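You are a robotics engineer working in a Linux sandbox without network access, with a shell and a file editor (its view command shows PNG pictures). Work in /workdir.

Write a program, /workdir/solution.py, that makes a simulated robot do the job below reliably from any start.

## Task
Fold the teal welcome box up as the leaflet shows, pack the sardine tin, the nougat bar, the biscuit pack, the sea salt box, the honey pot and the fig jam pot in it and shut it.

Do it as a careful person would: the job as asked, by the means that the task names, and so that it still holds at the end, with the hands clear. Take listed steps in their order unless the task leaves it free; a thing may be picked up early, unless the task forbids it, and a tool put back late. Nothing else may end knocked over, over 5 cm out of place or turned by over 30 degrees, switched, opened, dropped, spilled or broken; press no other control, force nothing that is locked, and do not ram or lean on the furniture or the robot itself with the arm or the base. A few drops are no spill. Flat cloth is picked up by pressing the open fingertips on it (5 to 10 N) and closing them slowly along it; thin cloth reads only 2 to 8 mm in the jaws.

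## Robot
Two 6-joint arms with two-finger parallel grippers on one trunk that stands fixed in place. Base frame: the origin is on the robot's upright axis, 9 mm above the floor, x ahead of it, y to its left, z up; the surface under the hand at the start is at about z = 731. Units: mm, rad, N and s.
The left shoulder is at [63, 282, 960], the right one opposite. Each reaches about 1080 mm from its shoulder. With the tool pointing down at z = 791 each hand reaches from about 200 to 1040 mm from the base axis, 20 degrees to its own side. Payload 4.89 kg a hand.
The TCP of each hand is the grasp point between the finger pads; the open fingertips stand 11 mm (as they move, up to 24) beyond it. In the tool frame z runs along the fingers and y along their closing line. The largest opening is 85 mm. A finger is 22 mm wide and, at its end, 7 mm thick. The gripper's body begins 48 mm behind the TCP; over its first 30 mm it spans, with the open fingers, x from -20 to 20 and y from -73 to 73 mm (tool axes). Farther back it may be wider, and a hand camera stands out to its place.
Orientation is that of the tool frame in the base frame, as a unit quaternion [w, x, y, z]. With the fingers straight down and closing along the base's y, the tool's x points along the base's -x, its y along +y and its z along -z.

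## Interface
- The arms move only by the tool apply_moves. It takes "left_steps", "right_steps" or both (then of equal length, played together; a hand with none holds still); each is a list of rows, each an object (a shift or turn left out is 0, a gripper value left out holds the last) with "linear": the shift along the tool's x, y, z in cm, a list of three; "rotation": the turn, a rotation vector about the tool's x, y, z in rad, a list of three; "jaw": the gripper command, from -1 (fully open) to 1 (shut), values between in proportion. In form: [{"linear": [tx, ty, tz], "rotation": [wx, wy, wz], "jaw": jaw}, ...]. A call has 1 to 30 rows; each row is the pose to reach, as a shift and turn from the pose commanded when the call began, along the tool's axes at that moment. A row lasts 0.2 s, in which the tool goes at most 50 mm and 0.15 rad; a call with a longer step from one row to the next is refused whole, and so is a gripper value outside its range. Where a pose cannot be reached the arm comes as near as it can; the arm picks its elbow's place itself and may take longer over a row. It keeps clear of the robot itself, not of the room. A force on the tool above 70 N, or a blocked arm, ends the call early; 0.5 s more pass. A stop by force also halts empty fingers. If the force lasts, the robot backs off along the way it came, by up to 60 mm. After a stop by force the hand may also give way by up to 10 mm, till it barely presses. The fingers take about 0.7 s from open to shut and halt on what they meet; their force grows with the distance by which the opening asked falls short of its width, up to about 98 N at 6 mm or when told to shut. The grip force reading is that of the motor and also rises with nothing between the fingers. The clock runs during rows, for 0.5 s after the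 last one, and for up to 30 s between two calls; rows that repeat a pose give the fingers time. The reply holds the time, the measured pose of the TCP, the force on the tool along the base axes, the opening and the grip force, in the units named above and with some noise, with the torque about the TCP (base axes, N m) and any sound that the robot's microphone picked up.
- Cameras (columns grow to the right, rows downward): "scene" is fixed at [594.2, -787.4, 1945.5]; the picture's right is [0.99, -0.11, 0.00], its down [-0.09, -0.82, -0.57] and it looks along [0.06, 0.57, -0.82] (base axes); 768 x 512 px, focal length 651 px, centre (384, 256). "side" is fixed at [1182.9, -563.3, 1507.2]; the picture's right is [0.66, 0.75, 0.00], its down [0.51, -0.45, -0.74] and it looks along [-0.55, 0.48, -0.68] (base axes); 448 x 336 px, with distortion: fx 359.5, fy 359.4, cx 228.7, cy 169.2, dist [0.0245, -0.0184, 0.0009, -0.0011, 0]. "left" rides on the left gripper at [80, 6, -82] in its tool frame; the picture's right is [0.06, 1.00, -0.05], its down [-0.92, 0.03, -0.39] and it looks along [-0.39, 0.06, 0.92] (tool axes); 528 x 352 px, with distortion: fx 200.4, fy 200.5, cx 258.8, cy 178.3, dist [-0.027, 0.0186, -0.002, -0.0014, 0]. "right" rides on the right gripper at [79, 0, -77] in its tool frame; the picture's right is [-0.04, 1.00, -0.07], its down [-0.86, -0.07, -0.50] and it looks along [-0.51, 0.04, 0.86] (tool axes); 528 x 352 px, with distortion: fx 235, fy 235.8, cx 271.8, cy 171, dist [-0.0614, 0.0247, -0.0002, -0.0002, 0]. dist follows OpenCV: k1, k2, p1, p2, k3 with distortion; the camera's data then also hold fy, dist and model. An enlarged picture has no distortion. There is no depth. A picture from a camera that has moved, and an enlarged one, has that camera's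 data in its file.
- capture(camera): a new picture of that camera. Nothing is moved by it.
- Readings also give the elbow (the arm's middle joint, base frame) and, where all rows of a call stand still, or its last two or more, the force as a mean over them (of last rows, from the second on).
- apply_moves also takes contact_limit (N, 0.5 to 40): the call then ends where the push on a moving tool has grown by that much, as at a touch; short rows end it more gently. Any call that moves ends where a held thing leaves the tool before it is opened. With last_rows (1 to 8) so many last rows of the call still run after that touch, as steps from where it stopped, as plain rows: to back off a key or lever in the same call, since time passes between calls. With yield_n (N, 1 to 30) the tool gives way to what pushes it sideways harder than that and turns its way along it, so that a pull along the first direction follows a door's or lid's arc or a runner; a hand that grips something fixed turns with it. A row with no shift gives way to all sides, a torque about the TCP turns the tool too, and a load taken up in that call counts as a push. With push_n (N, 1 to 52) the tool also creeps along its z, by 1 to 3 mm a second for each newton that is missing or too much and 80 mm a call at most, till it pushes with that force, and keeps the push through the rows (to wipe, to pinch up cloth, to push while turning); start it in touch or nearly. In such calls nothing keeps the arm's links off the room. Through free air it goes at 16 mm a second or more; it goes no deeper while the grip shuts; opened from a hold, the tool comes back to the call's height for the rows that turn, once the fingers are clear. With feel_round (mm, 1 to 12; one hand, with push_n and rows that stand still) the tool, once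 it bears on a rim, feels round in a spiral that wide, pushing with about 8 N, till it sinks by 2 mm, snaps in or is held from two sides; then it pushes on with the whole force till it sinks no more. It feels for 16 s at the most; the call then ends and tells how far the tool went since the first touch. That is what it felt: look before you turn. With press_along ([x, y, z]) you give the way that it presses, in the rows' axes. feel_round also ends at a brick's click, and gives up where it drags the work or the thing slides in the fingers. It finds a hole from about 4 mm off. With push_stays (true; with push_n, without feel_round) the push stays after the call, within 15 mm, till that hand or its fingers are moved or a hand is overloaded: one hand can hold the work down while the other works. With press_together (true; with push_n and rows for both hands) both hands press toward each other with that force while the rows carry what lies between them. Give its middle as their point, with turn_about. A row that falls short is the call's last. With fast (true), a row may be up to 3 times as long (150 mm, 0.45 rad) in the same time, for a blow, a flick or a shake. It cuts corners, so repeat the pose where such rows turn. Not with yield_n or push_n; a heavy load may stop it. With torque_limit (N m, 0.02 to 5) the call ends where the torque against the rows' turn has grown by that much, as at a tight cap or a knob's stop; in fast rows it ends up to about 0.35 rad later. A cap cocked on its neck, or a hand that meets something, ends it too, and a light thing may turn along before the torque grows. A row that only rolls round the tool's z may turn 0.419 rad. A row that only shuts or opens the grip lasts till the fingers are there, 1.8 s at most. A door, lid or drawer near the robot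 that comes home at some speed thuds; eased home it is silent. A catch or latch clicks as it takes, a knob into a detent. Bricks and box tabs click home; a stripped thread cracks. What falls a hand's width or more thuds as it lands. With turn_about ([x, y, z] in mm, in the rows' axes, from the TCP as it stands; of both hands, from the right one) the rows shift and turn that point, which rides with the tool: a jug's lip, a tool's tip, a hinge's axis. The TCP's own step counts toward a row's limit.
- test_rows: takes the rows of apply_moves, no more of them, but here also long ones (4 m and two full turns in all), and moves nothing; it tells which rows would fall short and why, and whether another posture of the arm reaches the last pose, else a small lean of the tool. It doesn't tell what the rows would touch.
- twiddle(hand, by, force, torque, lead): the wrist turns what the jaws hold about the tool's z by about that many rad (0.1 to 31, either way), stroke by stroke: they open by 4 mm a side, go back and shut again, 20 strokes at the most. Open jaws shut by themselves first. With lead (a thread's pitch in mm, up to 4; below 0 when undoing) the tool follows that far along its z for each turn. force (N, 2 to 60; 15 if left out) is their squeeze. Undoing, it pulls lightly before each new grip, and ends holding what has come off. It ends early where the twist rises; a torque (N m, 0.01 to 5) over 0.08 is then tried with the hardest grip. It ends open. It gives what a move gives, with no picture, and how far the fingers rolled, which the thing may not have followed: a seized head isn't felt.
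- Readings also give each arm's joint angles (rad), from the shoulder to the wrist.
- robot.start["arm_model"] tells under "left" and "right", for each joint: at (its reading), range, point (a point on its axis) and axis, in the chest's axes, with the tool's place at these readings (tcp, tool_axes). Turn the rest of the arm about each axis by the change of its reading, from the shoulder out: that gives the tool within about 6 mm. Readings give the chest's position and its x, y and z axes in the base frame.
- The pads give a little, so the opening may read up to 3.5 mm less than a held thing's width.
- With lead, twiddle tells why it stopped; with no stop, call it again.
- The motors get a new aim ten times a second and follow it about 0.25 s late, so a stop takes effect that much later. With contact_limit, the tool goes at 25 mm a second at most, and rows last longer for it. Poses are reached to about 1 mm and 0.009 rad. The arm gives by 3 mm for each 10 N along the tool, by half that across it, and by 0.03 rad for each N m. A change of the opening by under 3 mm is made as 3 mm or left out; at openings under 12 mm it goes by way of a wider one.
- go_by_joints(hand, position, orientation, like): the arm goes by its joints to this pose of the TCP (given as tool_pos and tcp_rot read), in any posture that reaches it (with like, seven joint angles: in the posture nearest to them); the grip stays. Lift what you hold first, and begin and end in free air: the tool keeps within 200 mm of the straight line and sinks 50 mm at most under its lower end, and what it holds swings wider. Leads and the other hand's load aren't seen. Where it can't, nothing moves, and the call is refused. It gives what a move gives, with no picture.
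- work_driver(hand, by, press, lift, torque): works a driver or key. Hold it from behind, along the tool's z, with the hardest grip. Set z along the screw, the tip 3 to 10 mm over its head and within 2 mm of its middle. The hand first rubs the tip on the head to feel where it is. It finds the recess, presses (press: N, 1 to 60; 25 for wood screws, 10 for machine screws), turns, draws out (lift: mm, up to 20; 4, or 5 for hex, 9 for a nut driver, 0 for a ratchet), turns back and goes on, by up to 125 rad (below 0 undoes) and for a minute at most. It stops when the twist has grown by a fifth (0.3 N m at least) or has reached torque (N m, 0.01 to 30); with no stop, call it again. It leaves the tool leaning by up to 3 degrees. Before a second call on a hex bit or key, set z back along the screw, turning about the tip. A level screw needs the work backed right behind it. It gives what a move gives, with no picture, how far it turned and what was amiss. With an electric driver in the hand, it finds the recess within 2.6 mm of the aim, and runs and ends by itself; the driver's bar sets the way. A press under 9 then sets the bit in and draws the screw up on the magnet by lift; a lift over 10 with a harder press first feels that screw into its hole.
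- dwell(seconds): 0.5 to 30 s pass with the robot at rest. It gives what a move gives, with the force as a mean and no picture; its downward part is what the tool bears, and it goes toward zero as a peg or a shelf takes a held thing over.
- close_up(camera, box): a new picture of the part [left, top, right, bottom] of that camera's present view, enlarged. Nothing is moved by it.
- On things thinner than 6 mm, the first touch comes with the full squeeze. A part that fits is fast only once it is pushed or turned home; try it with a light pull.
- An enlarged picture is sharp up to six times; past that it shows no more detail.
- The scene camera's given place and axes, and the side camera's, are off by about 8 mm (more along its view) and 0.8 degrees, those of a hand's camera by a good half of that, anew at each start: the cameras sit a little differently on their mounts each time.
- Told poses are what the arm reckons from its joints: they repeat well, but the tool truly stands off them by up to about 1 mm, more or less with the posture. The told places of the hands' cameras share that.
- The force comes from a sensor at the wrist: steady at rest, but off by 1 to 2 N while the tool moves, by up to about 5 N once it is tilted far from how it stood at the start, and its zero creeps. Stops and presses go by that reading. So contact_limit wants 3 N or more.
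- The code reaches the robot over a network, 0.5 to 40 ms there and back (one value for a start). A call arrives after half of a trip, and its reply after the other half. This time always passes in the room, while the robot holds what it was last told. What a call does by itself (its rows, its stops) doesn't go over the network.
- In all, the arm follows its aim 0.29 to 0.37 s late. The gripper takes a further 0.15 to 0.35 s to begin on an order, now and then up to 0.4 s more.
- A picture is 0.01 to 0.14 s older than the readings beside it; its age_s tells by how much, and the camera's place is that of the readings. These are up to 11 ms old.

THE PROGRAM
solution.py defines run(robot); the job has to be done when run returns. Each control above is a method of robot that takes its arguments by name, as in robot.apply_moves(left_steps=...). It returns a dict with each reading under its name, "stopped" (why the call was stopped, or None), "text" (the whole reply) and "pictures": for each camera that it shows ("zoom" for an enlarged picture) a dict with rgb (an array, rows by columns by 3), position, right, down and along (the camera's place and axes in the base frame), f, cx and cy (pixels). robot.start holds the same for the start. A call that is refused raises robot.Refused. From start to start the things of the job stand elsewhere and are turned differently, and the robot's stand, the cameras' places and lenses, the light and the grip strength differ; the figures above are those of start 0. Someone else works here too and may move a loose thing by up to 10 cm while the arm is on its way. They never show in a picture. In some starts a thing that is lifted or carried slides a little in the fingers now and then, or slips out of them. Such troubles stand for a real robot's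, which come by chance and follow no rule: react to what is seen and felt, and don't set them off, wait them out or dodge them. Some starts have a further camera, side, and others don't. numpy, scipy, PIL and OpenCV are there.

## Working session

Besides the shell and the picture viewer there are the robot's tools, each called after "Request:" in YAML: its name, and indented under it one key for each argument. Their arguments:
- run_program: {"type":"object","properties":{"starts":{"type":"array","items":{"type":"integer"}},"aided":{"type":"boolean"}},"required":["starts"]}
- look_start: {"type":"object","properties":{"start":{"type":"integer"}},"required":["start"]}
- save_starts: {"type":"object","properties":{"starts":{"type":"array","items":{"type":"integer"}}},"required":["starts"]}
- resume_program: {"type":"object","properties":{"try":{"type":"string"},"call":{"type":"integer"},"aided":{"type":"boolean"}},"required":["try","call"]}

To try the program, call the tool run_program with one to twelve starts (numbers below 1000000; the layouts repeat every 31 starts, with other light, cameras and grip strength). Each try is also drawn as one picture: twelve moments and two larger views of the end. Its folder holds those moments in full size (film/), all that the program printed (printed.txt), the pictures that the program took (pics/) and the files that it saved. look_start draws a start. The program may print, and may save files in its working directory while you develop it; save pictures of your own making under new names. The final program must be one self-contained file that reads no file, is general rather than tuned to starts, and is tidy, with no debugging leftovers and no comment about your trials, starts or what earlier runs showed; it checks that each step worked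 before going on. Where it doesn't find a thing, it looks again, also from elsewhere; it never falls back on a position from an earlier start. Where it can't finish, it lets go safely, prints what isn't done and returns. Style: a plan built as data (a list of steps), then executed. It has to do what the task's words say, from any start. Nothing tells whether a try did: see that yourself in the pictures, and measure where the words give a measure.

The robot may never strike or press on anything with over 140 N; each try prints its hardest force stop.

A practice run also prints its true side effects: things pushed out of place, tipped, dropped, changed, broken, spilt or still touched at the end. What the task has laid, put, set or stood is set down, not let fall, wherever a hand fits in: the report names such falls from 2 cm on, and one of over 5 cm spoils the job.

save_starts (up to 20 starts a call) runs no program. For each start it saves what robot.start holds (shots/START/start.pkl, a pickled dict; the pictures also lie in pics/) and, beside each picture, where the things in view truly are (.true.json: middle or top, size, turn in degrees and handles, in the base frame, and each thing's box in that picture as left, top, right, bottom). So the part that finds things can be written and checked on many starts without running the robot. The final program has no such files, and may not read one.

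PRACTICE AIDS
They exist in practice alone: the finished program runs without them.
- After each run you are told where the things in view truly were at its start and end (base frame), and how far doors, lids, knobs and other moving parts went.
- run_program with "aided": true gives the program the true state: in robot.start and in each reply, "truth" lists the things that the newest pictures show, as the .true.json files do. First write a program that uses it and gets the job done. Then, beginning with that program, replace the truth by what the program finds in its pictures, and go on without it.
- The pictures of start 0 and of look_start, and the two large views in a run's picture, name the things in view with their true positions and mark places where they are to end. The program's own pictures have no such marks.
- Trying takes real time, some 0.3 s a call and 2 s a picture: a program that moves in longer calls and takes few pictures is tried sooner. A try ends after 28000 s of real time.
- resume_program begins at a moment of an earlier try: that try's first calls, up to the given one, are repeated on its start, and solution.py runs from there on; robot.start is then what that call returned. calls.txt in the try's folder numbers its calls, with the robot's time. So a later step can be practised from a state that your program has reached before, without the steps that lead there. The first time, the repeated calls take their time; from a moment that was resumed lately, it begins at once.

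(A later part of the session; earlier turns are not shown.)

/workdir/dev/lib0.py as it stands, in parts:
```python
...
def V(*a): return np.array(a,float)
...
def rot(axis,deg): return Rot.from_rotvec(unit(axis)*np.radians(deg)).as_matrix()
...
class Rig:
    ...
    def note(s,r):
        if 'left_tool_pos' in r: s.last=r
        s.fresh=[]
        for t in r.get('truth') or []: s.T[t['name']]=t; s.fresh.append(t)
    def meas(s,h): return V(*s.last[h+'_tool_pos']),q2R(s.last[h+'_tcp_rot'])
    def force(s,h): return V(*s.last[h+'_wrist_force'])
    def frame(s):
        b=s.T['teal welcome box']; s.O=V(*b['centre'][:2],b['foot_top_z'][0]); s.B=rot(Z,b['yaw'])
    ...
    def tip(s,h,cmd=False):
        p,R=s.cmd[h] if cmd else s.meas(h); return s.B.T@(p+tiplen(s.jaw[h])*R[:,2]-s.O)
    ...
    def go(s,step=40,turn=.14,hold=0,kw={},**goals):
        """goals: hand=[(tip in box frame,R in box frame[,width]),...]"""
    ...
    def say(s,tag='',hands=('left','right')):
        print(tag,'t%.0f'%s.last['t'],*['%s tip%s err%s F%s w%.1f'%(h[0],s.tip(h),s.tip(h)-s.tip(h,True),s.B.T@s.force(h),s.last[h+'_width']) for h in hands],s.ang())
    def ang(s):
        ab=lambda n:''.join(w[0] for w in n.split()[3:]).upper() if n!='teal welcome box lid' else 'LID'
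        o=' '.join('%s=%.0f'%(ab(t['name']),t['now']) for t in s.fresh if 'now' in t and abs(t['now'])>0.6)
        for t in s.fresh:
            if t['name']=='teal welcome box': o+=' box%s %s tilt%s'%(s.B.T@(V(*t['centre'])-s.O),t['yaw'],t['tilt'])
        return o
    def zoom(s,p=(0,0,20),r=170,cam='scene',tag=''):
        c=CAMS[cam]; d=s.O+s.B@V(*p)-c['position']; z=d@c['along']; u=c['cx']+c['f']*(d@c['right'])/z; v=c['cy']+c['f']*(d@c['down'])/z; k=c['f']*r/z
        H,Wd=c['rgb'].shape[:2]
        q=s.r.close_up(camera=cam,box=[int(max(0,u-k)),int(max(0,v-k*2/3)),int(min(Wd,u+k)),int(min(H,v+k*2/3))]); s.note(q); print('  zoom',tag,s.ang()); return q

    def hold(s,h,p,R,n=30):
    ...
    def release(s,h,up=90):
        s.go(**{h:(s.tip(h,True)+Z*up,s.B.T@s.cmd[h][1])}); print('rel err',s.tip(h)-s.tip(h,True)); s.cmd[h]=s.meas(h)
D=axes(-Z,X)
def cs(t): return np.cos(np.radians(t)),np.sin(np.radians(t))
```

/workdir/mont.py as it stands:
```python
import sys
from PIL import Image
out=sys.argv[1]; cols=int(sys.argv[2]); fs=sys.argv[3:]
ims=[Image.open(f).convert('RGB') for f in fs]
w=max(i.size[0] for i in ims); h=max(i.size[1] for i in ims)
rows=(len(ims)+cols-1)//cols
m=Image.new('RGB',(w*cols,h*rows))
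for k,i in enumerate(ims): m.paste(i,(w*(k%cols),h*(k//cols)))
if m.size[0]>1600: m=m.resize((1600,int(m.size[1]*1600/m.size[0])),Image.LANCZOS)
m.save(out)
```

```bash
cd /workdir
cat > dev/steps0.py <<'E'
def side(g,s,Ts,back):
    H=['right']; y=45
    g.go(right=[(V(g.tip('right')[0],130,100),D,0),((s*163,130,100),D),((s*163,y,80),D),((s*163,y,8),D)])
    g.go(right=((s*163,y,-5),D),step=1.5,kw=dict(contact_limit=4)); z0=g.tip('right')[2]
    g.go(right=((s*163,y,z0+.4),D)); 
    g.go(right=((s*148,y,z0+.4),D),step=.8,kw=dict(contact_limit=3)); print(z0); g.say('edge',H)
    hx=s*g.tip('right')[0]-11-49.4
    def arc(t,r,n=1): c,sn=cs(t); return (V(s*(hx+11+r*c+n*sn),y,z0+1.5+r*sn-n*c),D)
    g.go(right=[arc(0,45.5,1 if s>0 else 3.5)]); g.say('pre',H)
    g.go(right=[arc(t,45.5) for t in range(0,51,5)]+[arc(60,45,4),arc(70,40,4)],step=8)
    for T in Ts:
        g.go(right=[arc(t,36,1.5) for t in np.linspace(80,T,6)],step=15,hold=1); a=g.ang(); f=np.linalg.norm(g.force('right'))
        g.go(right=[arc(t,36,1.5) for t in np.linspace(T,back,4)],step=25); print(a.split('box')[0],'%.0fN'%f,'->',g.ang().split('box')[0])
    g.go(right=[arc(65,40),((s*135,y,90),D)]); print(g.ang())
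def ear(g,h,sx,sy,Ts,R=D):
    def at(t,r=37,z=25):
        c,sn=cs(t); d=V(-sx*sn,sy*c,0); n=V(sx*c,sy*sn,0)
        return (V(sx*98.5,sy*83.3,z)+r*d+n*(1.5+11*abs(n[0])+12.5*abs(n[1])),R)
    g.go(**{h:[at(-30,z=90),at(-30)]}); t0=-10
    for T in Ts:
        g.go(**{h:[at(t) for t in np.linspace(t0,T,10)]},step=25,hold=1); g.say('ear',[h]); t0=70
        g.go(**{h:[at(t) for t in np.linspace(T,50,5)]},step=25); print(g.ang())
    g.go(**{h:[at(50,z=90)]})
E
cat > dev/e3.py <<'E'
def run(robot):
    global CAMS
    CAMS=robot.start['pictures']
    g=Rig(robot); g.frame()
    g.hold('left',(0,-58),rot(X,25)@D)
    side(g,-1,[143]*7,65); side(g,1,[143]*7,110); g.zoom()
    g.release('left'); g.go(left=((0,-130,100),D)); g.hold('right',(0,55),rot(X,-25)@D)
    ear(g,'left',1,-1,[130,130]); ear(g,'left',-1,-1,[140]); g.zoom(); g.zoom(cam='side')
E
cat dev/lib0.py dev/steps0.py dev/e3.py > solution.py
```

```text
(no output)
```

Request:
run_program:
  starts: [13]
  aided: true

```text
start 13: the program ran to its end; ended at 129 s after 67 calls; force stops 0; side effects: welcome box is still touched; picture: runs/011_start13/film.png
truly, at the start (base frame, mm): teal welcome box middle [711.0, 33.0, 740.0], turned -177.0 degrees; sardine tin middle [1054.0, -274.0, 750.0], turned 179.0 degrees; teal welcome box inside top [712.0, 31.0, 741.0], turned -177.0 degrees; nougat bar middle [750.0, 278.0, 749.0], turned 88.0 degrees; biscuit pack middle [780.0, -466.0, 753.0], turned 120.0 degrees; sea salt box middle [948.0, -241.0, 756.0], turned -77.0 degrees; honey pot middle [706.0, 401.0, 758.0], turned 107.0 degrees; fig jam pot middle [630.0, 349.0, 758.0], turned -138.0 degrees; teal welcome box inner wall middle [702.0, 199.0, 740.0], turned to -0.0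 degrees (shut 90.0, open 0.0); teal welcome box wall top middle [704.0, 172.0, 740.0], turned to -0.0 degrees (shut 90.0, open 0.0); teal welcome box front wall middle [705.0, 144.0, 740.0], turned to -0.0 degrees (shut 90.0, open 0.0); teal welcome box right front ear middle [584.0, 139.0, 740.0], turned to -0.0 degrees (shut 90.0, open 0.0); teal welcome box left front ear middle [826.0, 152.0, 740.0], turned to -0.0 degrees (shut 90.0, open 0.0); teal welcome box right side middle [590.0, 26.0, 740.0], turned to -0.0 degrees (shut 90.0, open 0.0); tennis ball middle [895.0, 422.0, 775.0], turned -29.0 degrees; teal welcome box left side middle [832.0, 40.0, 740.0], turned to 0.0 degrees (shut 90.0, open 0.0)
truly, at the end (base frame, mm): teal welcome box middle [712.0, 33.0, 740.0], turned -177.0 degrees; sardine tin middle [1054.0, -274.0, 750.0], turned 179.0 degrees; teal welcome box inside top [712.0, 32.0, 741.0], turned -177.0 degrees; nougat bar middle [750.0, 278.0, 749.0], turned 88.0 degrees; biscuit pack middle [780.0, -466.0, 753.0], turned 120.0 degrees; sea salt box middle [948.0, -241.0, 756.0], turned -77.0 degrees; honey pot middle [706.0, 401.0, 758.0], turned 107.0 degrees; fig jam pot middle [630.0, 349.0, 758.0], turned -138.0 degrees; teal welcome box back wall middle [719.0, -78.0, 740.0], turned to 0.0 degrees (shut 90.0, open 0.0); teal welcome box right back ear middle [616.0, -83.0, 763.0], turned to -4.3 degrees (shut 90.0, open 0.0); teal welcome box left front ear middle [826.0, 153.0, 740.0], turned to 0.0 degrees (shut 90.0, open 0.0); teal welcome box right side middle [611.0, 27.0, 764.0], turned to 78.4 degrees (shut 90.0, open 0.0); teal welcome box left back ear middle [840.0, -70.0, 740.0], turned to 0.0 degrees (shut 90.0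, open 0.0); teal welcome box front wall middle [705.0, 144.0, 740.0], turned to -0.0 degrees (shut 90.0, open 0.0); teal welcome box wall top middle [704.0, 172.0, 740.0], turned to 0.1 degrees (shut 90.0, open 0.0); teal welcome box left side middle [833.0, 41.0, 740.0], turned to 0.0 degrees (shut 90.0, open 0.0)
truly, parts that move: teal welcome box inner wall turns from 90 (shut) to 0 (open) degrees: -0 at the start, -0 to -0 on the way, 0 at the end; teal welcome box wall top turns from 90 (shut) to 0 (open) degrees: -0 at the start, -0 to 0.1 on the way, 0.1 at the end; teal welcome box front wall turns from 90 (shut) to 0 (open) degrees: -0 at the start, -0 to -0 on the way, -0 at the end; teal welcome box right front ear turns from 90 (shut) to 0 (open) degrees: -0 at the start, -15.9 to 126.2 on the way, 67.2 at the end; teal welcome box left front ear turns from 90 (shut) to 0 (open) degrees: -0 at the start, -0 to -0 on the way, 0 at the end; teal welcome box right side turns from 90 (shut) to 0 (open) degrees: -0 at the start, -0 to 142.3 on the way, 78.4 at the end; teal welcome box left side turns from 90 (shut) to 0 (open) degrees: 0 at the start, 0 to 0 on the way, 0 at the end; teal welcome box back wall turns from 90 (shut) to 0 (open) degrees: -0 at the start, -0 to -0 on the way, 0 at the end
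hold [-0.6  0.6 29.3] [ -0.4 -58.    3.5]
0.18706210359550826
edge t21 r tip[-157.2   45.     0.8] err[0. 0. 0.] F[-2.3  0.   0.5] w0.0  box[0. 0. 2.] -177.0 tilt0
pre t22 r tip[-156.7   45.4    0.8] err[-3.4  0.4  2.6] F[-9.9 -1.   3.9] w0.0  box[0. 0. 2.] -177.0 tilt0
  0N ->  
  0N ->  
  1N ->  
  1N ->  
  1N ->  
  1N ->  
  1N ->  
 box[ 1.  -0.1  2. ] -177.0 tilt0
-5.51288990556202
edge t63 r tip[157.4  43.9  -5.4] err[0. 0. 0.] F[0.4 0.6 0.1] w0.0  box[0. 0. 2.] -177.0 tilt0
pre t64 r tip[156.2  44.6  -5.6] err[ 2.7 -0.4 -0.6] F[10.6  1.9  1.5] w0.0  box[0. 0. 2.] -177.0 tilt0
RS=142 RBE=-13 RFE=-13  16N -> RS=110 RBE=-2 RFE=-2 
RS=142 RBE=-14 RFE=-14  15N -> RS=111 RBE=-3 RFE=-3 
RS=142 RBE=-14 RFE=-14  15N -> RS=111 RBE=-3 RFE=-3 
RS=142 RBE=-14 RFE=-14  14N -> RS=110 RBE=-3 RFE=-3 
RS=142 RBE=-14 RFE=-14  14N -> RS=110 RBE=-4 RFE=-4 
RS=142 RBE=-15 RFE=-15  14N -> RS=110 RBE=-4 RFE=-4 
RS=142 RBE=-16 RFE=-16  15N -> RS=110 RBE=-4 RFE=-4 
RS=83 RFE=-4 RBE=-4 box[-2.   0.1  2. ] -176.0 tilt0
  zoom  RS=83 RFE=-4 RBE=-4 box[-2.   0.1  2. ] -176.0 tilt0
rel err [  2.1   0.3 -14.5]
hold [-0.2  0.8 29.3] [-0.  55.4  3.2]
ear t112 l tip[ 59.2 -73.5  25.2] err[ 0.7 -0.   0.2] F[ 0.2 -0.5  0.6] w0.0 RFE=126 RS=86 RBE=-4 box[-1.   0.1  2. ] -177.0 tilt0
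RFE=64 RBE=-4 RS=80 box[-1.   0.1  2. ] -177.0 tilt0
ear t116 l tip[ 58.6 -72.7  24.9] err[ 0.1  0.7 -0.1] F[-0.2 -0.7  0.5] w0.0 RFE=124 RS=80 RBE=-4 box[-1.   0.1  2. ] -177.0 tilt0
RFE=67 RBE=-4 RS=78 box[-1.   0.1  2. ] -177.0 tilt0
ear t126 l tip[-61.8 -66.4  24.7] err[-0.9  0.1 -0.3] F[ 0.3 -0.3  0.2] w0.0 RBE=-4 RS=78 box[-1.   0.1  2. ] -177.0 tilt0
RBE=-4 RS=78 box[-1.   0.1  2. ] -177.0 tilt0
  zoom  RBE=-4 RS=78 box[-1.   0.1  2. ] -177.0 tilt0
  zoom  RBE=-4 RS=78 box[-1.   0.1  2. ] -177.0 tilt0
```

```bash
cd /workdir; d=$(ls -d runs/* | tail -1); head -12 $d/printed.txt; python3 mont.py pics/a.png 3 $d/pics/*zoom.png
```

```text
hold [-0.6  0.6 29.3] [ -0.4 -58.    3.5]
0.18706210359550826
edge t21 r tip[-157.2   45.     0.8] err[0. 0. 0.] F[-2.3  0.   0.5] w0.0  box[0. 0. 2.] -177.0 tilt0
pre t22 r tip[-156.7   45.4    0.8] err[-3.4  0.4  2.6] F[-9.9 -1.   3.9] w0.0  box[0. 0. 2.] -177.0 tilt0
  0N ->  
  0N ->  
  1N ->  
  1N ->  
  1N ->  
  1N ->  
  1N ->  
 box[ 1.  -0.1  2. ] -177.0 tilt0
```

View /workdir/pics/a.png

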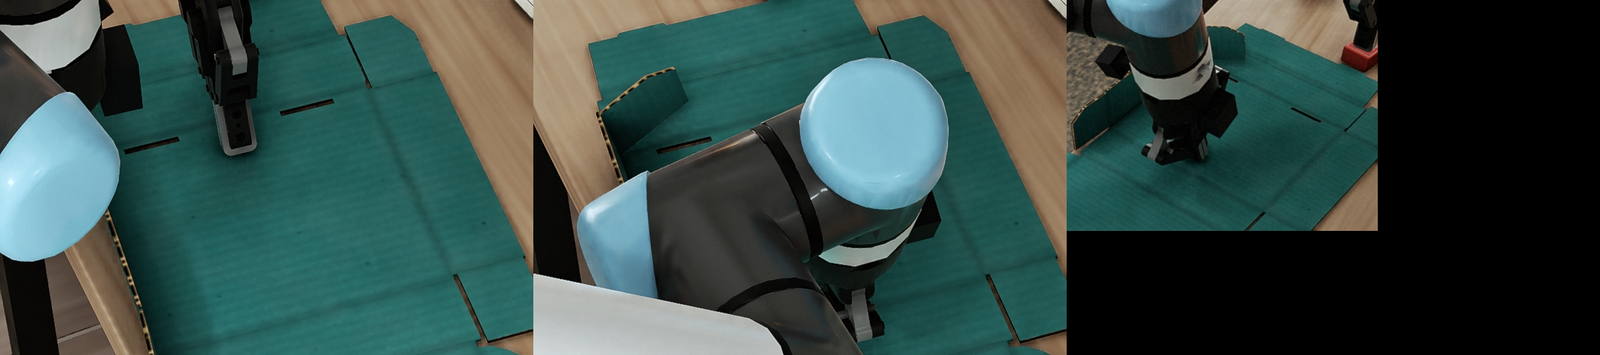

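```bash
cd /workdir; head -12 runs/011_start13/calls.txt | tr '\n' ';'; cat > dev/e4.py <<'E'
def run(robot):
    global CAMS
    g=Rig(robot); print(list(robot.start),list(robot.start['pictures']))
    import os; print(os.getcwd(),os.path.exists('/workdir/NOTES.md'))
    r=robot.capture(camera='scene'); g.note(r); CAMS=r['pictures']; g.frame(); g.jaw['right']=0
    H=['right']; y=45; s=-1
    g.go(right=((s*163,y,-5),D),step=1.5,kw=dict(contact_limit=4)); z0=g.tip('right')[2]; g.say('t',H)
    g.go(right=((s*163,y,z0-2),D),hold=1); g.say('t',H)
    g.go(right=((s*163,y,z0+.4),D)); 
    g.go(right=((s*148,y,z0+.4),D),step=.8,kw=dict(contact_limit=3)); print(z0); g.say('edge',H)
    hx=s*g.tip('right')[0]-11-49.4
    def arc(t,r,n=1): c,sn=cs(t); return (V(s*(hx+11+r*c+n*sn),y,z0+1.5+r*sn-n*c),D)
    g.go(right=[arc(0,45.5,3.5)]); g.say('pre',H)
    robot.close_up(camera='right',box=[210,170,330,250])
    for t in (0,2,4,6,8,11,15):
        g.go(right=[arc(t,45.5)]); g.say(t,H); print(Rot.from_matrix(g.B.T@g.meas('right')[1]@D.T).as_rotvec(degrees=True))
        if t in(4,8): robot.close_up(camera='right',box=[210,170,330,250])
E
cat dev/lib0.py dev/steps0.py dev/e4.py > solution.py
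```

```text
1 2.5 s apply_moves;2 4.4 s apply_moves;3 6.1 s apply_moves;4 7.6 s apply_moves;5 14.3 s apply_moves;6 15.5 s apply_moves;7 17.6 s apply_moves;8 18.5 s apply_moves;9 21.3 s apply_moves;10 22.2 s apply_moves;11 26.6 s apply_moves;12 28.7 s apply_moves;
```

Request:
resume_program:
  try: "011_start13"
  call: 5
  aided: true

```text
start 13: the program ran to its end; ended at 40 s after 17 calls; force stops 0; side effects: welcome box is still touched; picture: runs/012_start13/film.png
truly, at the start (base frame, mm): teal welcome box middle [711.0, 33.0, 740.0], turned -177.0 degrees; sardine tin middle [1054.0, -274.0, 750.0], turned 179.0 degrees; teal welcome box inside top [712.0, 31.0, 741.0], turned -177.0 degrees; nougat bar middle [750.0, 278.0, 749.0], turned 88.0 degrees; biscuit pack middle [780.0, -466.0, 753.0], turned 120.0 degrees; sea salt box middle [948.0, -241.0, 756.0], turned -77.0 degrees; honey pot middle [706.0, 401.0, 758.0], turned 107.0 degrees; fig jam pot middle [630.0, 349.0, 758.0], turned -138.0 degrees; teal welcome box inner wall middle [702.0, 199.0, 740.0], turned to -0.0 degrees (shut 90.0, open 0.0); teal welcome box wall top middle [704.0, 172.0, 740.0], turned to -0.0 degrees (shut 90.0, open 0.0); teal welcome box front wall middle [705.0, 144.0, 740.0], turned to -0.0 degrees (shut 90.0, open 0.0); teal welcome box right front ear middle [584.0, 139.0, 740.0], turned to -0.0 degrees (shut 90.0, open 0.0); teal welcome box left front ear middle [826.0, 152.0, 740.0], turned to -0.0 degrees (shut 90.0, open 0.0); teal welcome box right side middle [590.0, 26.0, 740.0], turned to -0.0 degrees (shut 90.0, open 0.0); tennis ball middle [895.0, 422.0, 775.0], turned -29.0 degrees; teal welcome box left side middle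 [832.0, 40.0, 740.0], turned to 0.0 degrees (shut 90.0, open 0.0)
truly, at the end (base frame, mm): teal welcome box middle [710.0, 33.0, 740.0], turned -177.0 degrees; sardine tin middle [1054.0, -274.0, 750.0], turned 179.0 degrees; teal welcome box inside top [710.0, 31.0, 741.0], turned -177.0 degrees; nougat bar middle [750.0, 278.0, 749.0], turned 88.0 degrees; biscuit pack middle [780.0, -466.0, 753.0], turned 120.0 degrees; sea salt box middle [948.0, -241.0, 756.0], turned -77.0 degrees; honey pot middle [706.0, 401.0, 758.0], turned 107.0 degrees; fig jam pot middle [630.0, 349.0, 758.0], turned -138.0 degrees; teal welcome box front wall middle [705.0, 144.0, 740.0], turned to 0.0 degrees (shut 90.0, open 0.0); teal welcome box left side middle [831.0, 39.0, 740.0], turned to -0.0 degrees (shut 90.0, open 0.0); teal welcome box wall top middle [704.0, 172.0, 740.0], turned to -0.0 degrees (shut 90.0, open 0.0); teal welcome box left back ear middle [836.0, -72.0, 740.0], turned to 0.0 degrees (shut 90.0, open 0.0); teal welcome box inner wall middle [703.0, 199.0, 740.0], turned to -0.0 degrees (shut 90.0, open 0.0); teal welcome box left front ear middle [826.0, 151.0, 740.0], turned to 0.0 degrees (shut 90.0, open 0.0); teal welcome box right front ear middle [584.0, 140.0, 740.0], turned to 0.0 degrees (shut 90.0, open 0.0); teal welcome box right side middle [589.0, 27.0, 740.0], turned to 0.0 degrees (shut 90.0, open 0.0)
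truly, parts that move: teal welcome box inner wall turns from 90 (shut) to 0 (open) degrees: -0 at the start, -0 to -0 on the way, -0 at the end; teal welcome box wall top turns from 90 (shut) to 0 (open) degrees: -0 at the start, -0 to -0 on the way, -0 at the end; teal welcome box front wall turns from 90 (shut) to 0 (open) degrees: -0 at the start, -0 to -0 on the way, 0 at the end; teal welcome box right front ear turns from 90 (shut) to 0 (open) degrees: -0 at the start, -0 to -0 on the way, 0 at the end; teal welcome box left front ear turns from 90 (shut) to 0 (open) degrees: -0 at the start, -0 to -0 on the way, 0 at the end; teal welcome box right side turns from 90 (shut) to 0 (open) degrees: -0 at the start, -0 to -0 on the way, 0 at the end; teal welcome box left side turns from 90 (shut) to 0 (open) degrees: 0 at the start, 0 to 9.6 on the way, -0 at the end; teal welcome box back wall turns from 90 (shut) to 0 (open) degrees: -0 at the start, -0 to -0 on the way, 0 at the end
['stopped', 'text', 't', 'left_tool_pos', 'left_tcp_rot', 'left_wrist_force', 'left_still pressing with', 'left_torque', 'left_width', 'left_grasp_force', 'left_joint angles', 'left_elbow', 'right_tool_pos', 'right_tcp_rot', 'right_wrist_force', 'right_torque', 'right_width', 'right_grasp_force', 'right_joint angles', 'right_elbow', "right joints allow a turn about the tool's z of", 'chest position', 'chest axes', 'truth', 'pictures', 'arm_model'] []
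/workdir/runs/012_start13 True
t t27 r tip[-162.8   45.1    0.1] err[0. 0. 0.] F[-0.7  0.3  1.7] w0.0  box[0. 0. 2.] -177.0 tilt0
t t28 r tip[-162.8   45.1    0.1] err[0.2 0.1 2. ] F[2.  0.5 5.3] w0.0  box[0. 0. 2.] -177.0 tilt0
0.08706210359548551
edge t32 r tip[-156.9   44.5    0.6] err[0. 0. 0.] F[-1.9  0.6  0.2] w0.0  box[0. 0. 2.] -177.0 tilt0
pre t32 r tip[-156.    45.3    0.2] err[-3.   0.3  2.1] F[-9.8 -1.2  2.9] w0.0  box[0. 0. 2.] -177.0 tilt0
0 t33 r tip[-155.7   45.6    0.7] err[-2.6  0.6  0.1] F[-7.9  0.6 -0.1] w0.0  box[0. 0. 2.] -177.0 tilt0
[-0.2  0.3 -0.5]
2 t34 r tip[-155.7   45.7    1.9] err[-2.6  0.7 -0.3] F[-8.3  0.5 -0.8] w0.0 LS=2 box[ 1.  -0.1  2. ] -177.0 tilt0
[-0.2  0.3 -0.5]
4 t35 r tip[-155.6   45.7    3.2] err[-2.6  0.7 -0.6] F[-8.1  0.5 -1.2] w0.0 LS=3 box[ 1.  -0.1  2. ] -177.0 tilt0
[-0.2  0.3 -0.5]
6 t36 r tip[-155.6   45.9    4.3] err[-2.7  0.9 -1.1] F[-8.3  0.3 -1.8] w0.0 LS=5 box[ 1.  -0.1  2. ] -177.0 tilt0
[-0.2  0.3 -0.5]
8 t37 r tip[-155.4   45.8    6.3] err[-2.6  0.8 -0.6] F[-7.8  0.5 -2. ] w0.0 LS=7 box[ 1.  -0.1  2. ] -177.0 tilt0
[-0.1  0.3 -0.5]
11 t38 r tip[-154.6   46.1    8.5] err[-2.3  1.1 -0.8] F[-8.6  0.7 -2.9] w0.0 LS=10 box[ 1.  -0.1  2. ] -177.0 tilt0
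[-0.2  0.3 -0.5]
15 t40 r tip[-152.3   45.3   12.1] err[-0.5  0.3 -0.3] F[-0.1 -0.2 -0.7] w0.0  box[ 1.  -0.1  2. ] -177.0 tilt0
[-0.2 -0.1 -0.4]
```

```bash
cd /workdir
python3 - <<'E'
s=open('/workdir/dev/steps0.py').read()
s=s.replace("arc(0,45.5,1 if s>0 else 3.5)","arc(0,42,1 if s>0 else 2.5)")
s=s.replace("[arc(t,45.5) for t in range(0,51,5)]+[arc(60,45,4),arc(70,40,4)]","[arc(t,np.interp(t,(20,45),(42,45))) for t in range(0,51,5)]+[arc(60,45,4),arc(70,40,4)]")
s=s.replace("; print(a.split('box')[0],'%.0fN'%f,'->',g.ang().split('box')[0])\n","\n    print(a,f)\n")
s=s.replace("print(z0); g.say('edge',H)","")
open('/workdir/dev/steps0.py','w').write(s)
E
cat >> dev/steps0.py <<'E'
def wall_edge(g,h,sy,T):
    H=[h]; y=sy*125; 
    g.go(**{h:[((120,y,90),D,0),((120,y,8),D)]})
    g.go(**{h:((120,y,-3),D)},step=1.5,kw=dict(contact_limit=4)); z0=g.tip(h)[2]
    g.go(**{h:((120,y,z0+.5),D)})
    g.go(**{h:((100,y,z0+.5),D)},step=.8,kw=dict(contact_limit=3)); g.say('edge',H); x=g.tip(h)[0]
    def arc(t,d): c,sn=cs(t); return (V(x-d,sy*(86.5+42*c-3.5),z0+.5+42*sn),D)
    g.go(**{h:arc(0,7)}); g.say('pre',H)
    for t in range(10,T+1,20):
        g.go(**{h:[arc(k,7) for k in range(max(t-15,0),t+1,5)]}); g.say(t,H)
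    g.go(**{h:[arc(t,-5),(arc(t,-5)[0]+Z*60,D)]}); print(g.ang())
E
cat > dev/e3.py <<'E'
def run(robot):
    global CAMS
    CAMS=robot.start['pictures']
    g=Rig(robot); g.frame()
    g.hold('left',(0,-58),rot(X,25)@D,42)
    side(g,-1,[145]*5,110); side(g,1,[145]*5,110); g.zoom()
    g.release('left',110); g.go(left=((0,-130,100),D)); g.hold('right',(0,55),rot(X,-25)@D,42)
    ear(g,'left',1,-1,[160]); ear(g,'left',-1,-1,[160]); g.note(robot.capture(camera='left'))
    wall_edge(g,'left',-1,70); g.zoom(cam='side')
E
cat dev/lib0.py dev/steps0.py dev/e3.py > solution.py
```

```text
(no output)
```

Request:
run_program:
  starts: [13]
  aided: true

```text
start 13: the program ran to its end; ended at 126 s after 67 calls; force stops 0; side effects: welcome box is still touched; picture: runs/013_start13/film.png
truly, at the start (base frame, mm): teal welcome box middle [711.0, 33.0, 740.0], turned -177.0 degrees; sardine tin middle [1054.0, -274.0, 750.0], turned 179.0 degrees; teal welcome box inside top [712.0, 31.0, 741.0], turned -177.0 degrees; nougat bar middle [750.0, 278.0, 749.0], turned 88.0 degrees; biscuit pack middle [780.0, -466.0, 753.0], turned 120.0 degrees; sea salt box middle [948.0, -241.0, 756.0], turned -77.0 degrees; honey pot middle [706.0, 401.0, 758.0], turned 107.0 degrees; fig jam pot middle [630.0, 349.0, 758.0], turned -138.0 degrees; teal welcome box inner wall middle [702.0, 199.0, 740.0], turned to -0.0 degrees (shut 90.0, open 0.0); teal welcome box wall top middle [704.0, 172.0, 740.0], turned to -0.0 degrees (shut 90.0, open 0.0); teal welcome box front wall middle [705.0, 144.0, 740.0], turned to -0.0 degrees (shut 90.0, open 0.0); teal welcome box right front ear middle [584.0, 139.0, 740.0], turned to -0.0 degrees (shut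 90.0, open 0.0); teal welcome box left front ear middle [826.0, 152.0, 740.0], turned to -0.0 degrees (shut 90.0, open 0.0); teal welcome box right side middle [590.0, 26.0, 740.0], turned to -0.0 degrees (shut 90.0, open 0.0); tennis ball middle [895.0, 422.0, 775.0], turned -29.0 degrees; teal welcome box left side middle [832.0, 40.0, 740.0], turned to 0.0 degrees (shut 90.0, open 0.0)
truly, at the end (base frame, mm): teal welcome box middle [713.0, 33.0, 740.0], turned -178.0 degrees; sardine tin middle [1054.0, -274.0, 750.0], turned 179.0 degrees; teal welcome box inside top [713.0, 31.0, 741.0], turned -178.0 degrees; nougat bar middle [750.0, 278.0, 749.0], turned 88.0 degrees; biscuit pack middle [780.0, -466.0, 753.0], turned 120.0 degrees; sea salt box middle [948.0, -241.0, 756.0], turned -77.0 degrees; honey pot middle [706.0, 401.0, 758.0], turned 107.0 degrees; fig jam pot middle [630.0, 349.0, 758.0], turned -138.0 degrees; teal welcome box back wall middle [718.0, -78.0, 740.0], turned to 0.0 degrees (shut 90.0, open 0.0); teal welcome box right front ear middle [634.0, 119.0, 771.0], turned to 78.6 degrees (shut 90.0, open 0.0); teal welcome box right back ear middle [614.0, -82.0, 763.0], turned to -0.7 degrees (shut 90.0, open 0.0); teal welcome box right side middle [610.0, 29.0, 764.0], turned to 74.5 degrees (shut 90.0, open 0.0); teal welcome box left back ear middle [838.0, -73.0, 740.0], turned to 0.0 degrees (shut 90.0, open 0.0); teal welcome box left side middle [834.0, 38.0, 740.0], turned to 1.5 degrees (shut 90.0, open 0.0); teal welcome box lid middle [722.0, -184.0, 740.0], turned to -0.0 degrees (shut 90.0, open 0.0); teal welcome box front wall middle [709.0, 144.0, 740.0], turned to 0.1 degrees (shut 90.0, open 0.0)
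truly, parts that move: teal welcome box inner wall turns from 90 (shut) to 0 (open) degrees: -0 at the start, -0 to -0 on the way, -0 at the end; teal welcome box wall top turns from 90 (shut) to 0 (open) degrees: -0 at the start, -0 to 0.3 on the way, 0.3 at the end; teal welcome box front wall turns from 90 (shut) to 0 (open) degrees: -0 at the start, -0 to 7.6 on the way, 0.1 at the end; teal welcome box right front ear turns from 90 (shut) to 0 (open) degrees: -0 at the start, -9.2 to 152.7 on the way, 78.6 at the end; teal welcome box left front ear turns from 90 (shut) to 0 (open) degrees: -0 at the start, -0 to -0 on the way, -0 at the end; teal welcome box right side turns from 90 (shut) to 0 (open) degrees: -0 at the start, -0 to 139.6 on the way, 74.5 at the end; teal welcome box left side turns from 90 (shut) to 0 (open) degrees: 0 at the start, 0 to 1.5 on the way, 1.5 at the end; teal welcome box back wall turns from 90 (shut) to 0 (open) degrees: -0 at the start, -0 to -0 on the way, 0 at the end
hold [ 0.1  0.6 41.7] [ -0.5 -58.1   3.4]
pre t23 r tip[-154.7   46.4    0.4] err[-4.6  1.4  1.2] F[-15.2   0.2   0.1] w0.0  box[ 1.  -0.1  2. ] -178.0 tilt0
LS=1 box[ 1.  -0.1  2. ] -178.0 tilt0 0.6000000000000001
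LS=1 box[ 1.  -0.1  2. ] -178.0 tilt0
pre t57 r tip[156.   46.3  -1.1] err[5.4 1.3 1.1] F[16.4  2.5  5.4] w0.0 LS=1 box[0. 0. 2.] -177.0 tilt0
RS=140 RBE=-9 RFE=-9 box[-1.1 -0.9  2. ] -177.0 tilt0 11.593963946813014
RS=81 RFE=-1 RBE=-1 LS=2 box[-1.1 -0.9  2. ] -177.0 tilt0
  zoom  RS=81 RFE=-1 RBE=-1 LS=2 box[-1.1 -0.9  2. ] -177.0 tilt0
rel err [  2.6   1.7 -20.5]
hold [-0.4 -0.7 42.5] [-1.1 55.   3. ]
ear t98 l tip[ 70.5 -53.6  25.4] err[-0.2  0.5  0.4] F[-0.2 -0.6  0.4] w0.0 RFE=153 RS=77 RBE=-1 LS=2 box[0. 0. 2.] -177.0 tilt0
RFE=79 RBE=-1 RS=76 box[0. 0. 2.] -177.0 tilt0
ear t106 l tip[-70.3 -53.4  25.5] err[0.4 0.6 0.5] F[0.1 0.1 0.1] w0.0 LS=2 RBE=-1 RS=76 box[0. 0. 2.] -177.0 tilt0
RBE=-1 RS=76 box[0. 0. 2.] -177.0 tilt0
edge t118 l tip[ 108.9 -124.7    0.5] err[0. 0. 0.] F[ 2.  -0.4  0.5] w0.0 RFE=79 RBE=-1 RS=76 box[0. 0. 2.] -177.0 tilt0
pre t119 l tip[ 106.3 -125.5    0.6] err[ 4.4 -0.5 -0.3] F[11.6 -0.2  2.1] w0.0 RFE=78 RBE=-1 RS=76 box[-2.   0.1  2. ] -177.0 tilt0
10 t120 l tip[ 105.3 -125.4    5.6] err[ 3.4 -1.  -2.6] F[ 8.5 -2.7 -3.6] w0.0 RFE=78 FW=8 RBE=-1 RS=76 box[-2.   0.1  2. ] -178.0 tilt0
30 t122 l tip[ 101.7 -119.6   22.2] err[-0.1 -0.3  0.3] F[ 0.6  0.1 -0.3] w0.0 RFE=78 RBE=-1 RS=76 box[-2.   0.1  2. ] -178.0 tilt0
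50 t123 l tip[ 101.6 -110.5   32.9] err[-0.3 -0.5 -0.2] F[ 0.1 -0.5  0.1] w0.0 RFE=78 RBE=-1 RS=76 box[-2.   0.1  2. ] -178.0 tilt0
70 t125 l tip[102.2 -97.6  40.4] err[ 0.3 -0.3  0. ] F[-0.2 -1.3 -0.3] w0.0 RFE=91 RS=76 RBE=-1 LS=2 box[-2.   0.1  2. ] -178.0 tilt0
RFE=79 RBE=-1 RS=74 LS=2 box[-2.   0.1  2. ] -178.0 tilt0
  zoom  RFE=79 RBE=-1 RS=74 LS=2 box[-2.   0.1  2. ] -178.0 tilt0
```

```bash
cd /workdir; cat > dev/e4.py <<'E'
def run(robot):
    global CAMS
    g=Rig(robot)
    r=robot.capture(camera='right'); g.note(r); g.frame(); g.jaw['right']=0
    H=['right']; y=45; s=-1
    g.go(right=((s*163,y,-5),D),step=1.5,kw=dict(contact_limit=4)); z0=g.tip('right')[2]
    g.go(right=((s*163,y,z0+.4),D)); 
    g.go(right=((s*148,y,z0+.4),D),step=.8,kw=dict(contact_limit=3)); print(z0)
    hx=s*g.tip('right')[0]-11-49.4
    def arc(t,r,n=1): c,sn=cs(t); return (V(s*(hx+11+r*c+n*sn),y,z0+1.5+r*sn-n*c),D)
    g.go(right=[arc(0,42,2.5)])
    for t in (0,4,8,10,12,14,16,18,20,22,24,27):
        g.go(right=[arc(t,42)]); print(t,g.tip('right'),g.B.T@g.force('right'),g.T['teal welcome box left side']['now'],g.T['teal welcome box']['centre'],g.last['right_torque'])
        if t in(0,10,14,18,22,27): robot.close_up(camera='right',box=[210,170,330,250])
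E
cat dev/lib0.py dev/steps0.py dev/e4.py > solution.py; head -8 runs/013_start13/calls.txt | tr '\n' ';'
```

```text
1 2.5 s apply_moves;2 4.4 s apply_moves;3 6.1 s apply_moves;4 7.6 s apply_moves;5 15.2 s apply_moves;6 16.3 s apply_moves;7 18.7 s apply_moves;8 19.6 s apply_moves;
```

Request:
resume_program:
  try: "011_start13"
  call: 5
  aided: true

```text
start 13: the program ran to its end; ended at 44 s after 24 calls; force stops 0; side effects: welcome box is still touched; picture: runs/014_start13/film.png
truly, at the start (base frame, mm): teal welcome box middle [711.0, 33.0, 740.0], turned -177.0 degrees; sardine tin middle [1054.0, -274.0, 750.0], turned 179.0 degrees; teal welcome box inside top [712.0, 31.0, 741.0], turned -177.0 degrees; nougat bar middle [750.0, 278.0, 749.0], turned 88.0 degrees; biscuit pack middle [780.0, -466.0, 753.0], turned 120.0 degrees; sea salt box middle [948.0, -241.0, 756.0], turned -77.0 degrees; honey pot middle [706.0, 401.0, 758.0], turned 107.0 degrees; fig jam pot middle [630.0, 349.0, 758.0], turned -138.0 degrees; teal welcome box inner wall middle [702.0, 199.0, 740.0], turned to -0.0 degrees (shut 90.0, open 0.0); teal welcome box wall top middle [704.0, 172.0, 740.0], turned to -0.0 degrees (shut 90.0, open 0.0); teal welcome box front wall middle [705.0, 144.0, 740.0], turned to -0.0 degrees (shut 90.0, open 0.0); teal welcome box right front ear middle [584.0, 139.0, 740.0], turned to -0.0 degrees (shut 90.0, open 0.0); teal welcome box left front ear middle [826.0, 152.0, 740.0], turned to -0.0 degrees (shut 90.0, open 0.0); teal welcome box right side middle [590.0, 26.0, 740.0], turned to -0.0 degrees (shut 90.0, open 0.0); tennis ball middle [895.0, 422.0, 775.0], turned -29.0 degrees; teal welcome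 box left side middle [832.0, 40.0, 740.0], turned to 0.0 degrees (shut 90.0, open 0.0)
truly, at the end (base frame, mm): teal welcome box middle [708.0, 33.0, 740.0], turned -178.0 degrees; sardine tin middle [1054.0, -274.0, 750.0], turned 179.0 degrees; teal welcome box inside top [708.0, 32.0, 741.0], turned -178.0 degrees; nougat bar middle [750.0, 278.0, 749.0], turned 88.0 degrees; biscuit pack middle [780.0, -466.0, 753.0], turned 120.0 degrees; sea salt box middle [948.0, -241.0, 756.0], turned -77.0 degrees; honey pot middle [706.0, 401.0, 758.0], turned 107.0 degrees; fig jam pot middle [630.0, 349.0, 758.0], turned -138.0 degrees; teal welcome box front wall middle [704.0, 145.0, 740.0], turned to 0.0 degrees (shut 90.0, open 0.0); teal welcome box left side middle [829.0, 37.0, 740.0], turned to 0.1 degrees (shut 90.0, open 0.0); teal welcome box wall top middle [704.0, 172.0, 740.0], turned to -0.0 degrees (shut 90.0, open 0.0); teal welcome box left back ear middle [833.0, -73.0, 740.0], turned to 0.0 degrees (shut 90.0, open 0.0); teal welcome box inner wall middle [703.0, 200.0, 740.0], turned to -0.0 degrees (shut 90.0, open 0.0); teal welcome box left front ear middle [825.0, 150.0, 740.0], turned to 0.0 degrees (shut 90.0, open 0.0); teal welcome box right front ear middle [583.0, 142.0, 740.0], turned to 0.0 degrees (shut 90.0, open 0.0); teal welcome box right side middle [587.0, 29.0, 740.0], turned to 0.0 degrees (shut 90.0, open 0.0)
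truly, parts that move: teal welcome box inner wall turns from 90 (shut) to 0 (open) degrees: -0 at the start, -0 to -0 on the way, -0 at the end; teal welcome box wall top turns from 90 (shut) to 0 (open) degrees: -0 at the start, -0 to -0 on the way, -0 at the end; teal welcome box front wall turns from 90 (shut) to 0 (open) degrees: -0 at the start, -0 to -0 on the way, 0 at the end; teal welcome box right front ear turns from 90 (shut) to 0 (open) degrees: -0 at the start, -0 to -0 on the way, 0 at the end; teal welcome box left front ear turns from 90 (shut) to 0 (open) degrees: -0 at the start, -0 to -0 on the way, 0 at the end; teal welcome box right side turns from 90 (shut) to 0 (open) degrees: -0 at the start, -0 to -0 on the way, 0 at the end; teal welcome box left side turns from 90 (shut) to 0 (open) degrees: 0 at the start, 0 to 12.2 on the way, 0.1 at the end; teal welcome box back wall turns from 90 (shut) to 0 (open) degrees: -0 at the start, -0 to -0 on the way, 0 at the end
0.18706210359550826
0 [-153.8   46.8    0.6] [-12.5   3.2  -0.1] 0.3 [709.0, 33.0, 740.0] [0.02, -0.27, 0.01]
4 [-153.5   46.7    3.3] [-12.4   3.3  -1.4] 3.8 [709.0, 33.0, 740.0] [0.03, -0.23, 0.01]
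8 [-153.    47.2    5.7] [-11.9   2.9  -1.6] 6.6 [709.0, 33.0, 740.0] [-0.02, -0.25, 0.02]
10 [-152.7   47.     7. ] [-12.6   2.9  -1.7] 8.0 [709.0, 33.0, 740.0] [-0.01, -0.23, 0.03]
12 [-152.6   47.1    7.9] [-12.5   3.   -1.6] 9.3 [709.0, 33.0, 740.0] [0.01, -0.27, 0.0]
14 [-152.3   47.1    9.7] [-12.6   3.1  -1.9] 11.1 [708.0, 33.0, 740.0] [-0.02, -0.28, -0.01]
16 [-151.9   47.4   10.5] [-12.4   2.9  -2.2] 12.2 [708.0, 33.0, 740.0] [-0.02, -0.29, 0.0]
18 [-148.4   44.8   12.6] [ 0.3 -0.  -0.2] 0.1 [708.0, 33.0, 740.0] [-0.01, -0.03, 0.0]
20 [-148.    45.1   14.1] [-0.  -0.1  0.3] 0.1 [708.0, 33.0, 740.0] [-0.02, 0.0, -0.04]
22 [-147.4   44.9   15. ] [ 0.2  0.1 -0.4] 0.1 [708.0, 33.0, 740.0] [0.03, -0.02, -0.03]
24 [-147.2   45.2   16.4] [ 0.1  0.2 -0.5] 0.1 [708.0, 33.0, 740.0] [0.03, 0.0, -0.03]
27 [-146.6   45.6   19.1] [-0.4  0.3 -0.6] 0.1 [708.0, 33.0, 740.0] [0.06, 0.05, 0.01]
```

```bash
cd /workdir; d=$(ls -d runs/* | tail -1); python3 mont.py pics/a.png 3 $d/pics/*zoom.png; python3 -c "
from PIL import Image
i=Image.open('pics/a.png'); i.resize((1200,int(i.size[1]*1200/i.size[0]))).save('pics/a.png')"
```

```text
(no output)
```

View /workdir/pics/a.png

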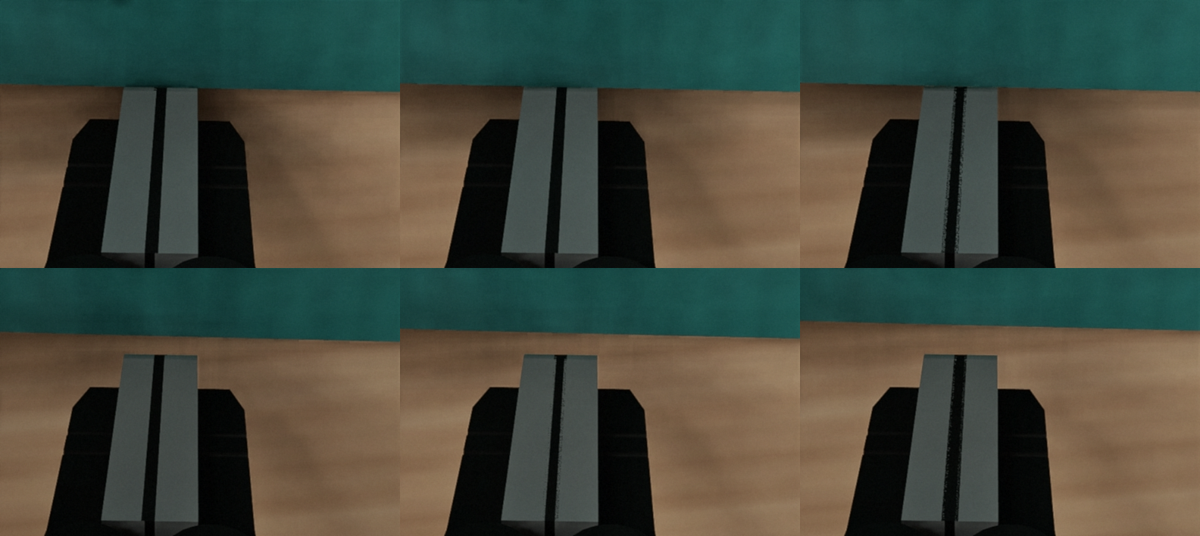

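```bash
cd /workdir
cat > dev/steps0.py <<'E'
def pry(g,h,p,d,path,R=D,n=25):
    """p: tip place beside the edge, d: direction into the edge, path: offsets"""
    H=[h]; p=V(*p)
    g.go(**{h:[(p+80*Z,R,0),(p+8*Z,R)]})
    g.go(**{h:(p-4*Z,R)},step=1.5,kw=dict(contact_limit=4)); z0=g.tip(h)[2]
    g.go(**{h:(p+(z0+.5)*Z,R)}); f0=g.force(h)
    g.go(**{h:(p+(z0+.5)*Z+d*18,R)},step=1,kw=dict(contact_limit=3)); e=g.tip(h)
    q=e+d*4-Z*1
    for i in range(3):
        g.go(**{h:(q,R)}); f=g.B.T@(g.force(h)-f0); print('  pre',f,g.tip(h)); q=q+(f+n*d)*V(.33,.33,.1)
    g.go(**{h:[(q+o,R) for o in path]}); g.say('lift',H)
    g.go(**{h:(g.tip(h)-d*28+Z*2,R)}); print(g.ang())
    return e,z0
def side(g,s,Ts,back):
    H=['right']; y=45
    g.go(right=[(V(g.tip('right')[0],130,100),D,0),((s*163,130,100),D)])
    e,z0=pry(g,'right',(s*163,y,0),-s*X,[V(s*41*(cs(t)[0]-1),0,41*cs(t)[1]+min(t,12)/8) for t in range(0,46,5)])
    hx=s*e[0]-11-49.4-1
    def arc(t,r,n=1): c,sn=cs(t); return (V(s*(hx+11+r*c+n*sn),y,1.5+r*sn-n*c),D)
    g.go(right=[((s*165,y,5),D)]+[(arc(t,49)[0]-Z*12,D) for t in range(20,81,10)]); g.say('80',H)
    for T in Ts:
        g.go(right=[arc(t,36,1.5) for t in np.linspace(100,T,4)],step=15,hold=1); a=g.ang(); f=np.linalg.norm(g.force('right'))
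    print(a,f)
    g.go(right=[arc(t,37,1.5) for t in (120,100,80,65)]+[((s*135,y,90),D)]); print(g.ang())
def ear(g,h,sx,sy,Ts,R=D):
    def at(t,r=37,z=25):
        c,sn=cs(t); d=V(-sx*sn,sy*c,0); n=V(sx*c,sy*sn,0)
        return (V(sx*98.5,sy*83.3,z)+r*d+n*(1.5+11*abs(n[0])+12.5*abs(n[1])),R)
    g.go(**{h:[at(-30,z=90),at(-30)]}); t0=-10
    for T in Ts:
        g.go(**{h:[at(t) for t in np.linspace(t0,T,10)]},step=25,hold=1); print(g.ang()); t0=70
        g.go(**{h:[at(t) for t in np.linspace(T,50,5)]},step=25); print(g.ang())
    g.go(**{h:[at(50,z=90)]})
def wall_edge(g,h,sy,T):
    pry(g,h,(117,sy*125,0),-X,[V(0,sy*43*(cs(t)[0]-1),43*cs(t)[1]+min(t,12)/4) for t in range(0,T+1,5)])
    g.go(**{h:(g.tip(h,True)+Z*50,D)})
E
sed -i 's/,42)/,50)/g; s/-1,70)/-1,60)/' dev/e3.py
cat dev/lib0.py dev/steps0.py dev/e3.py > solution.py
```

```text
(no output)
```

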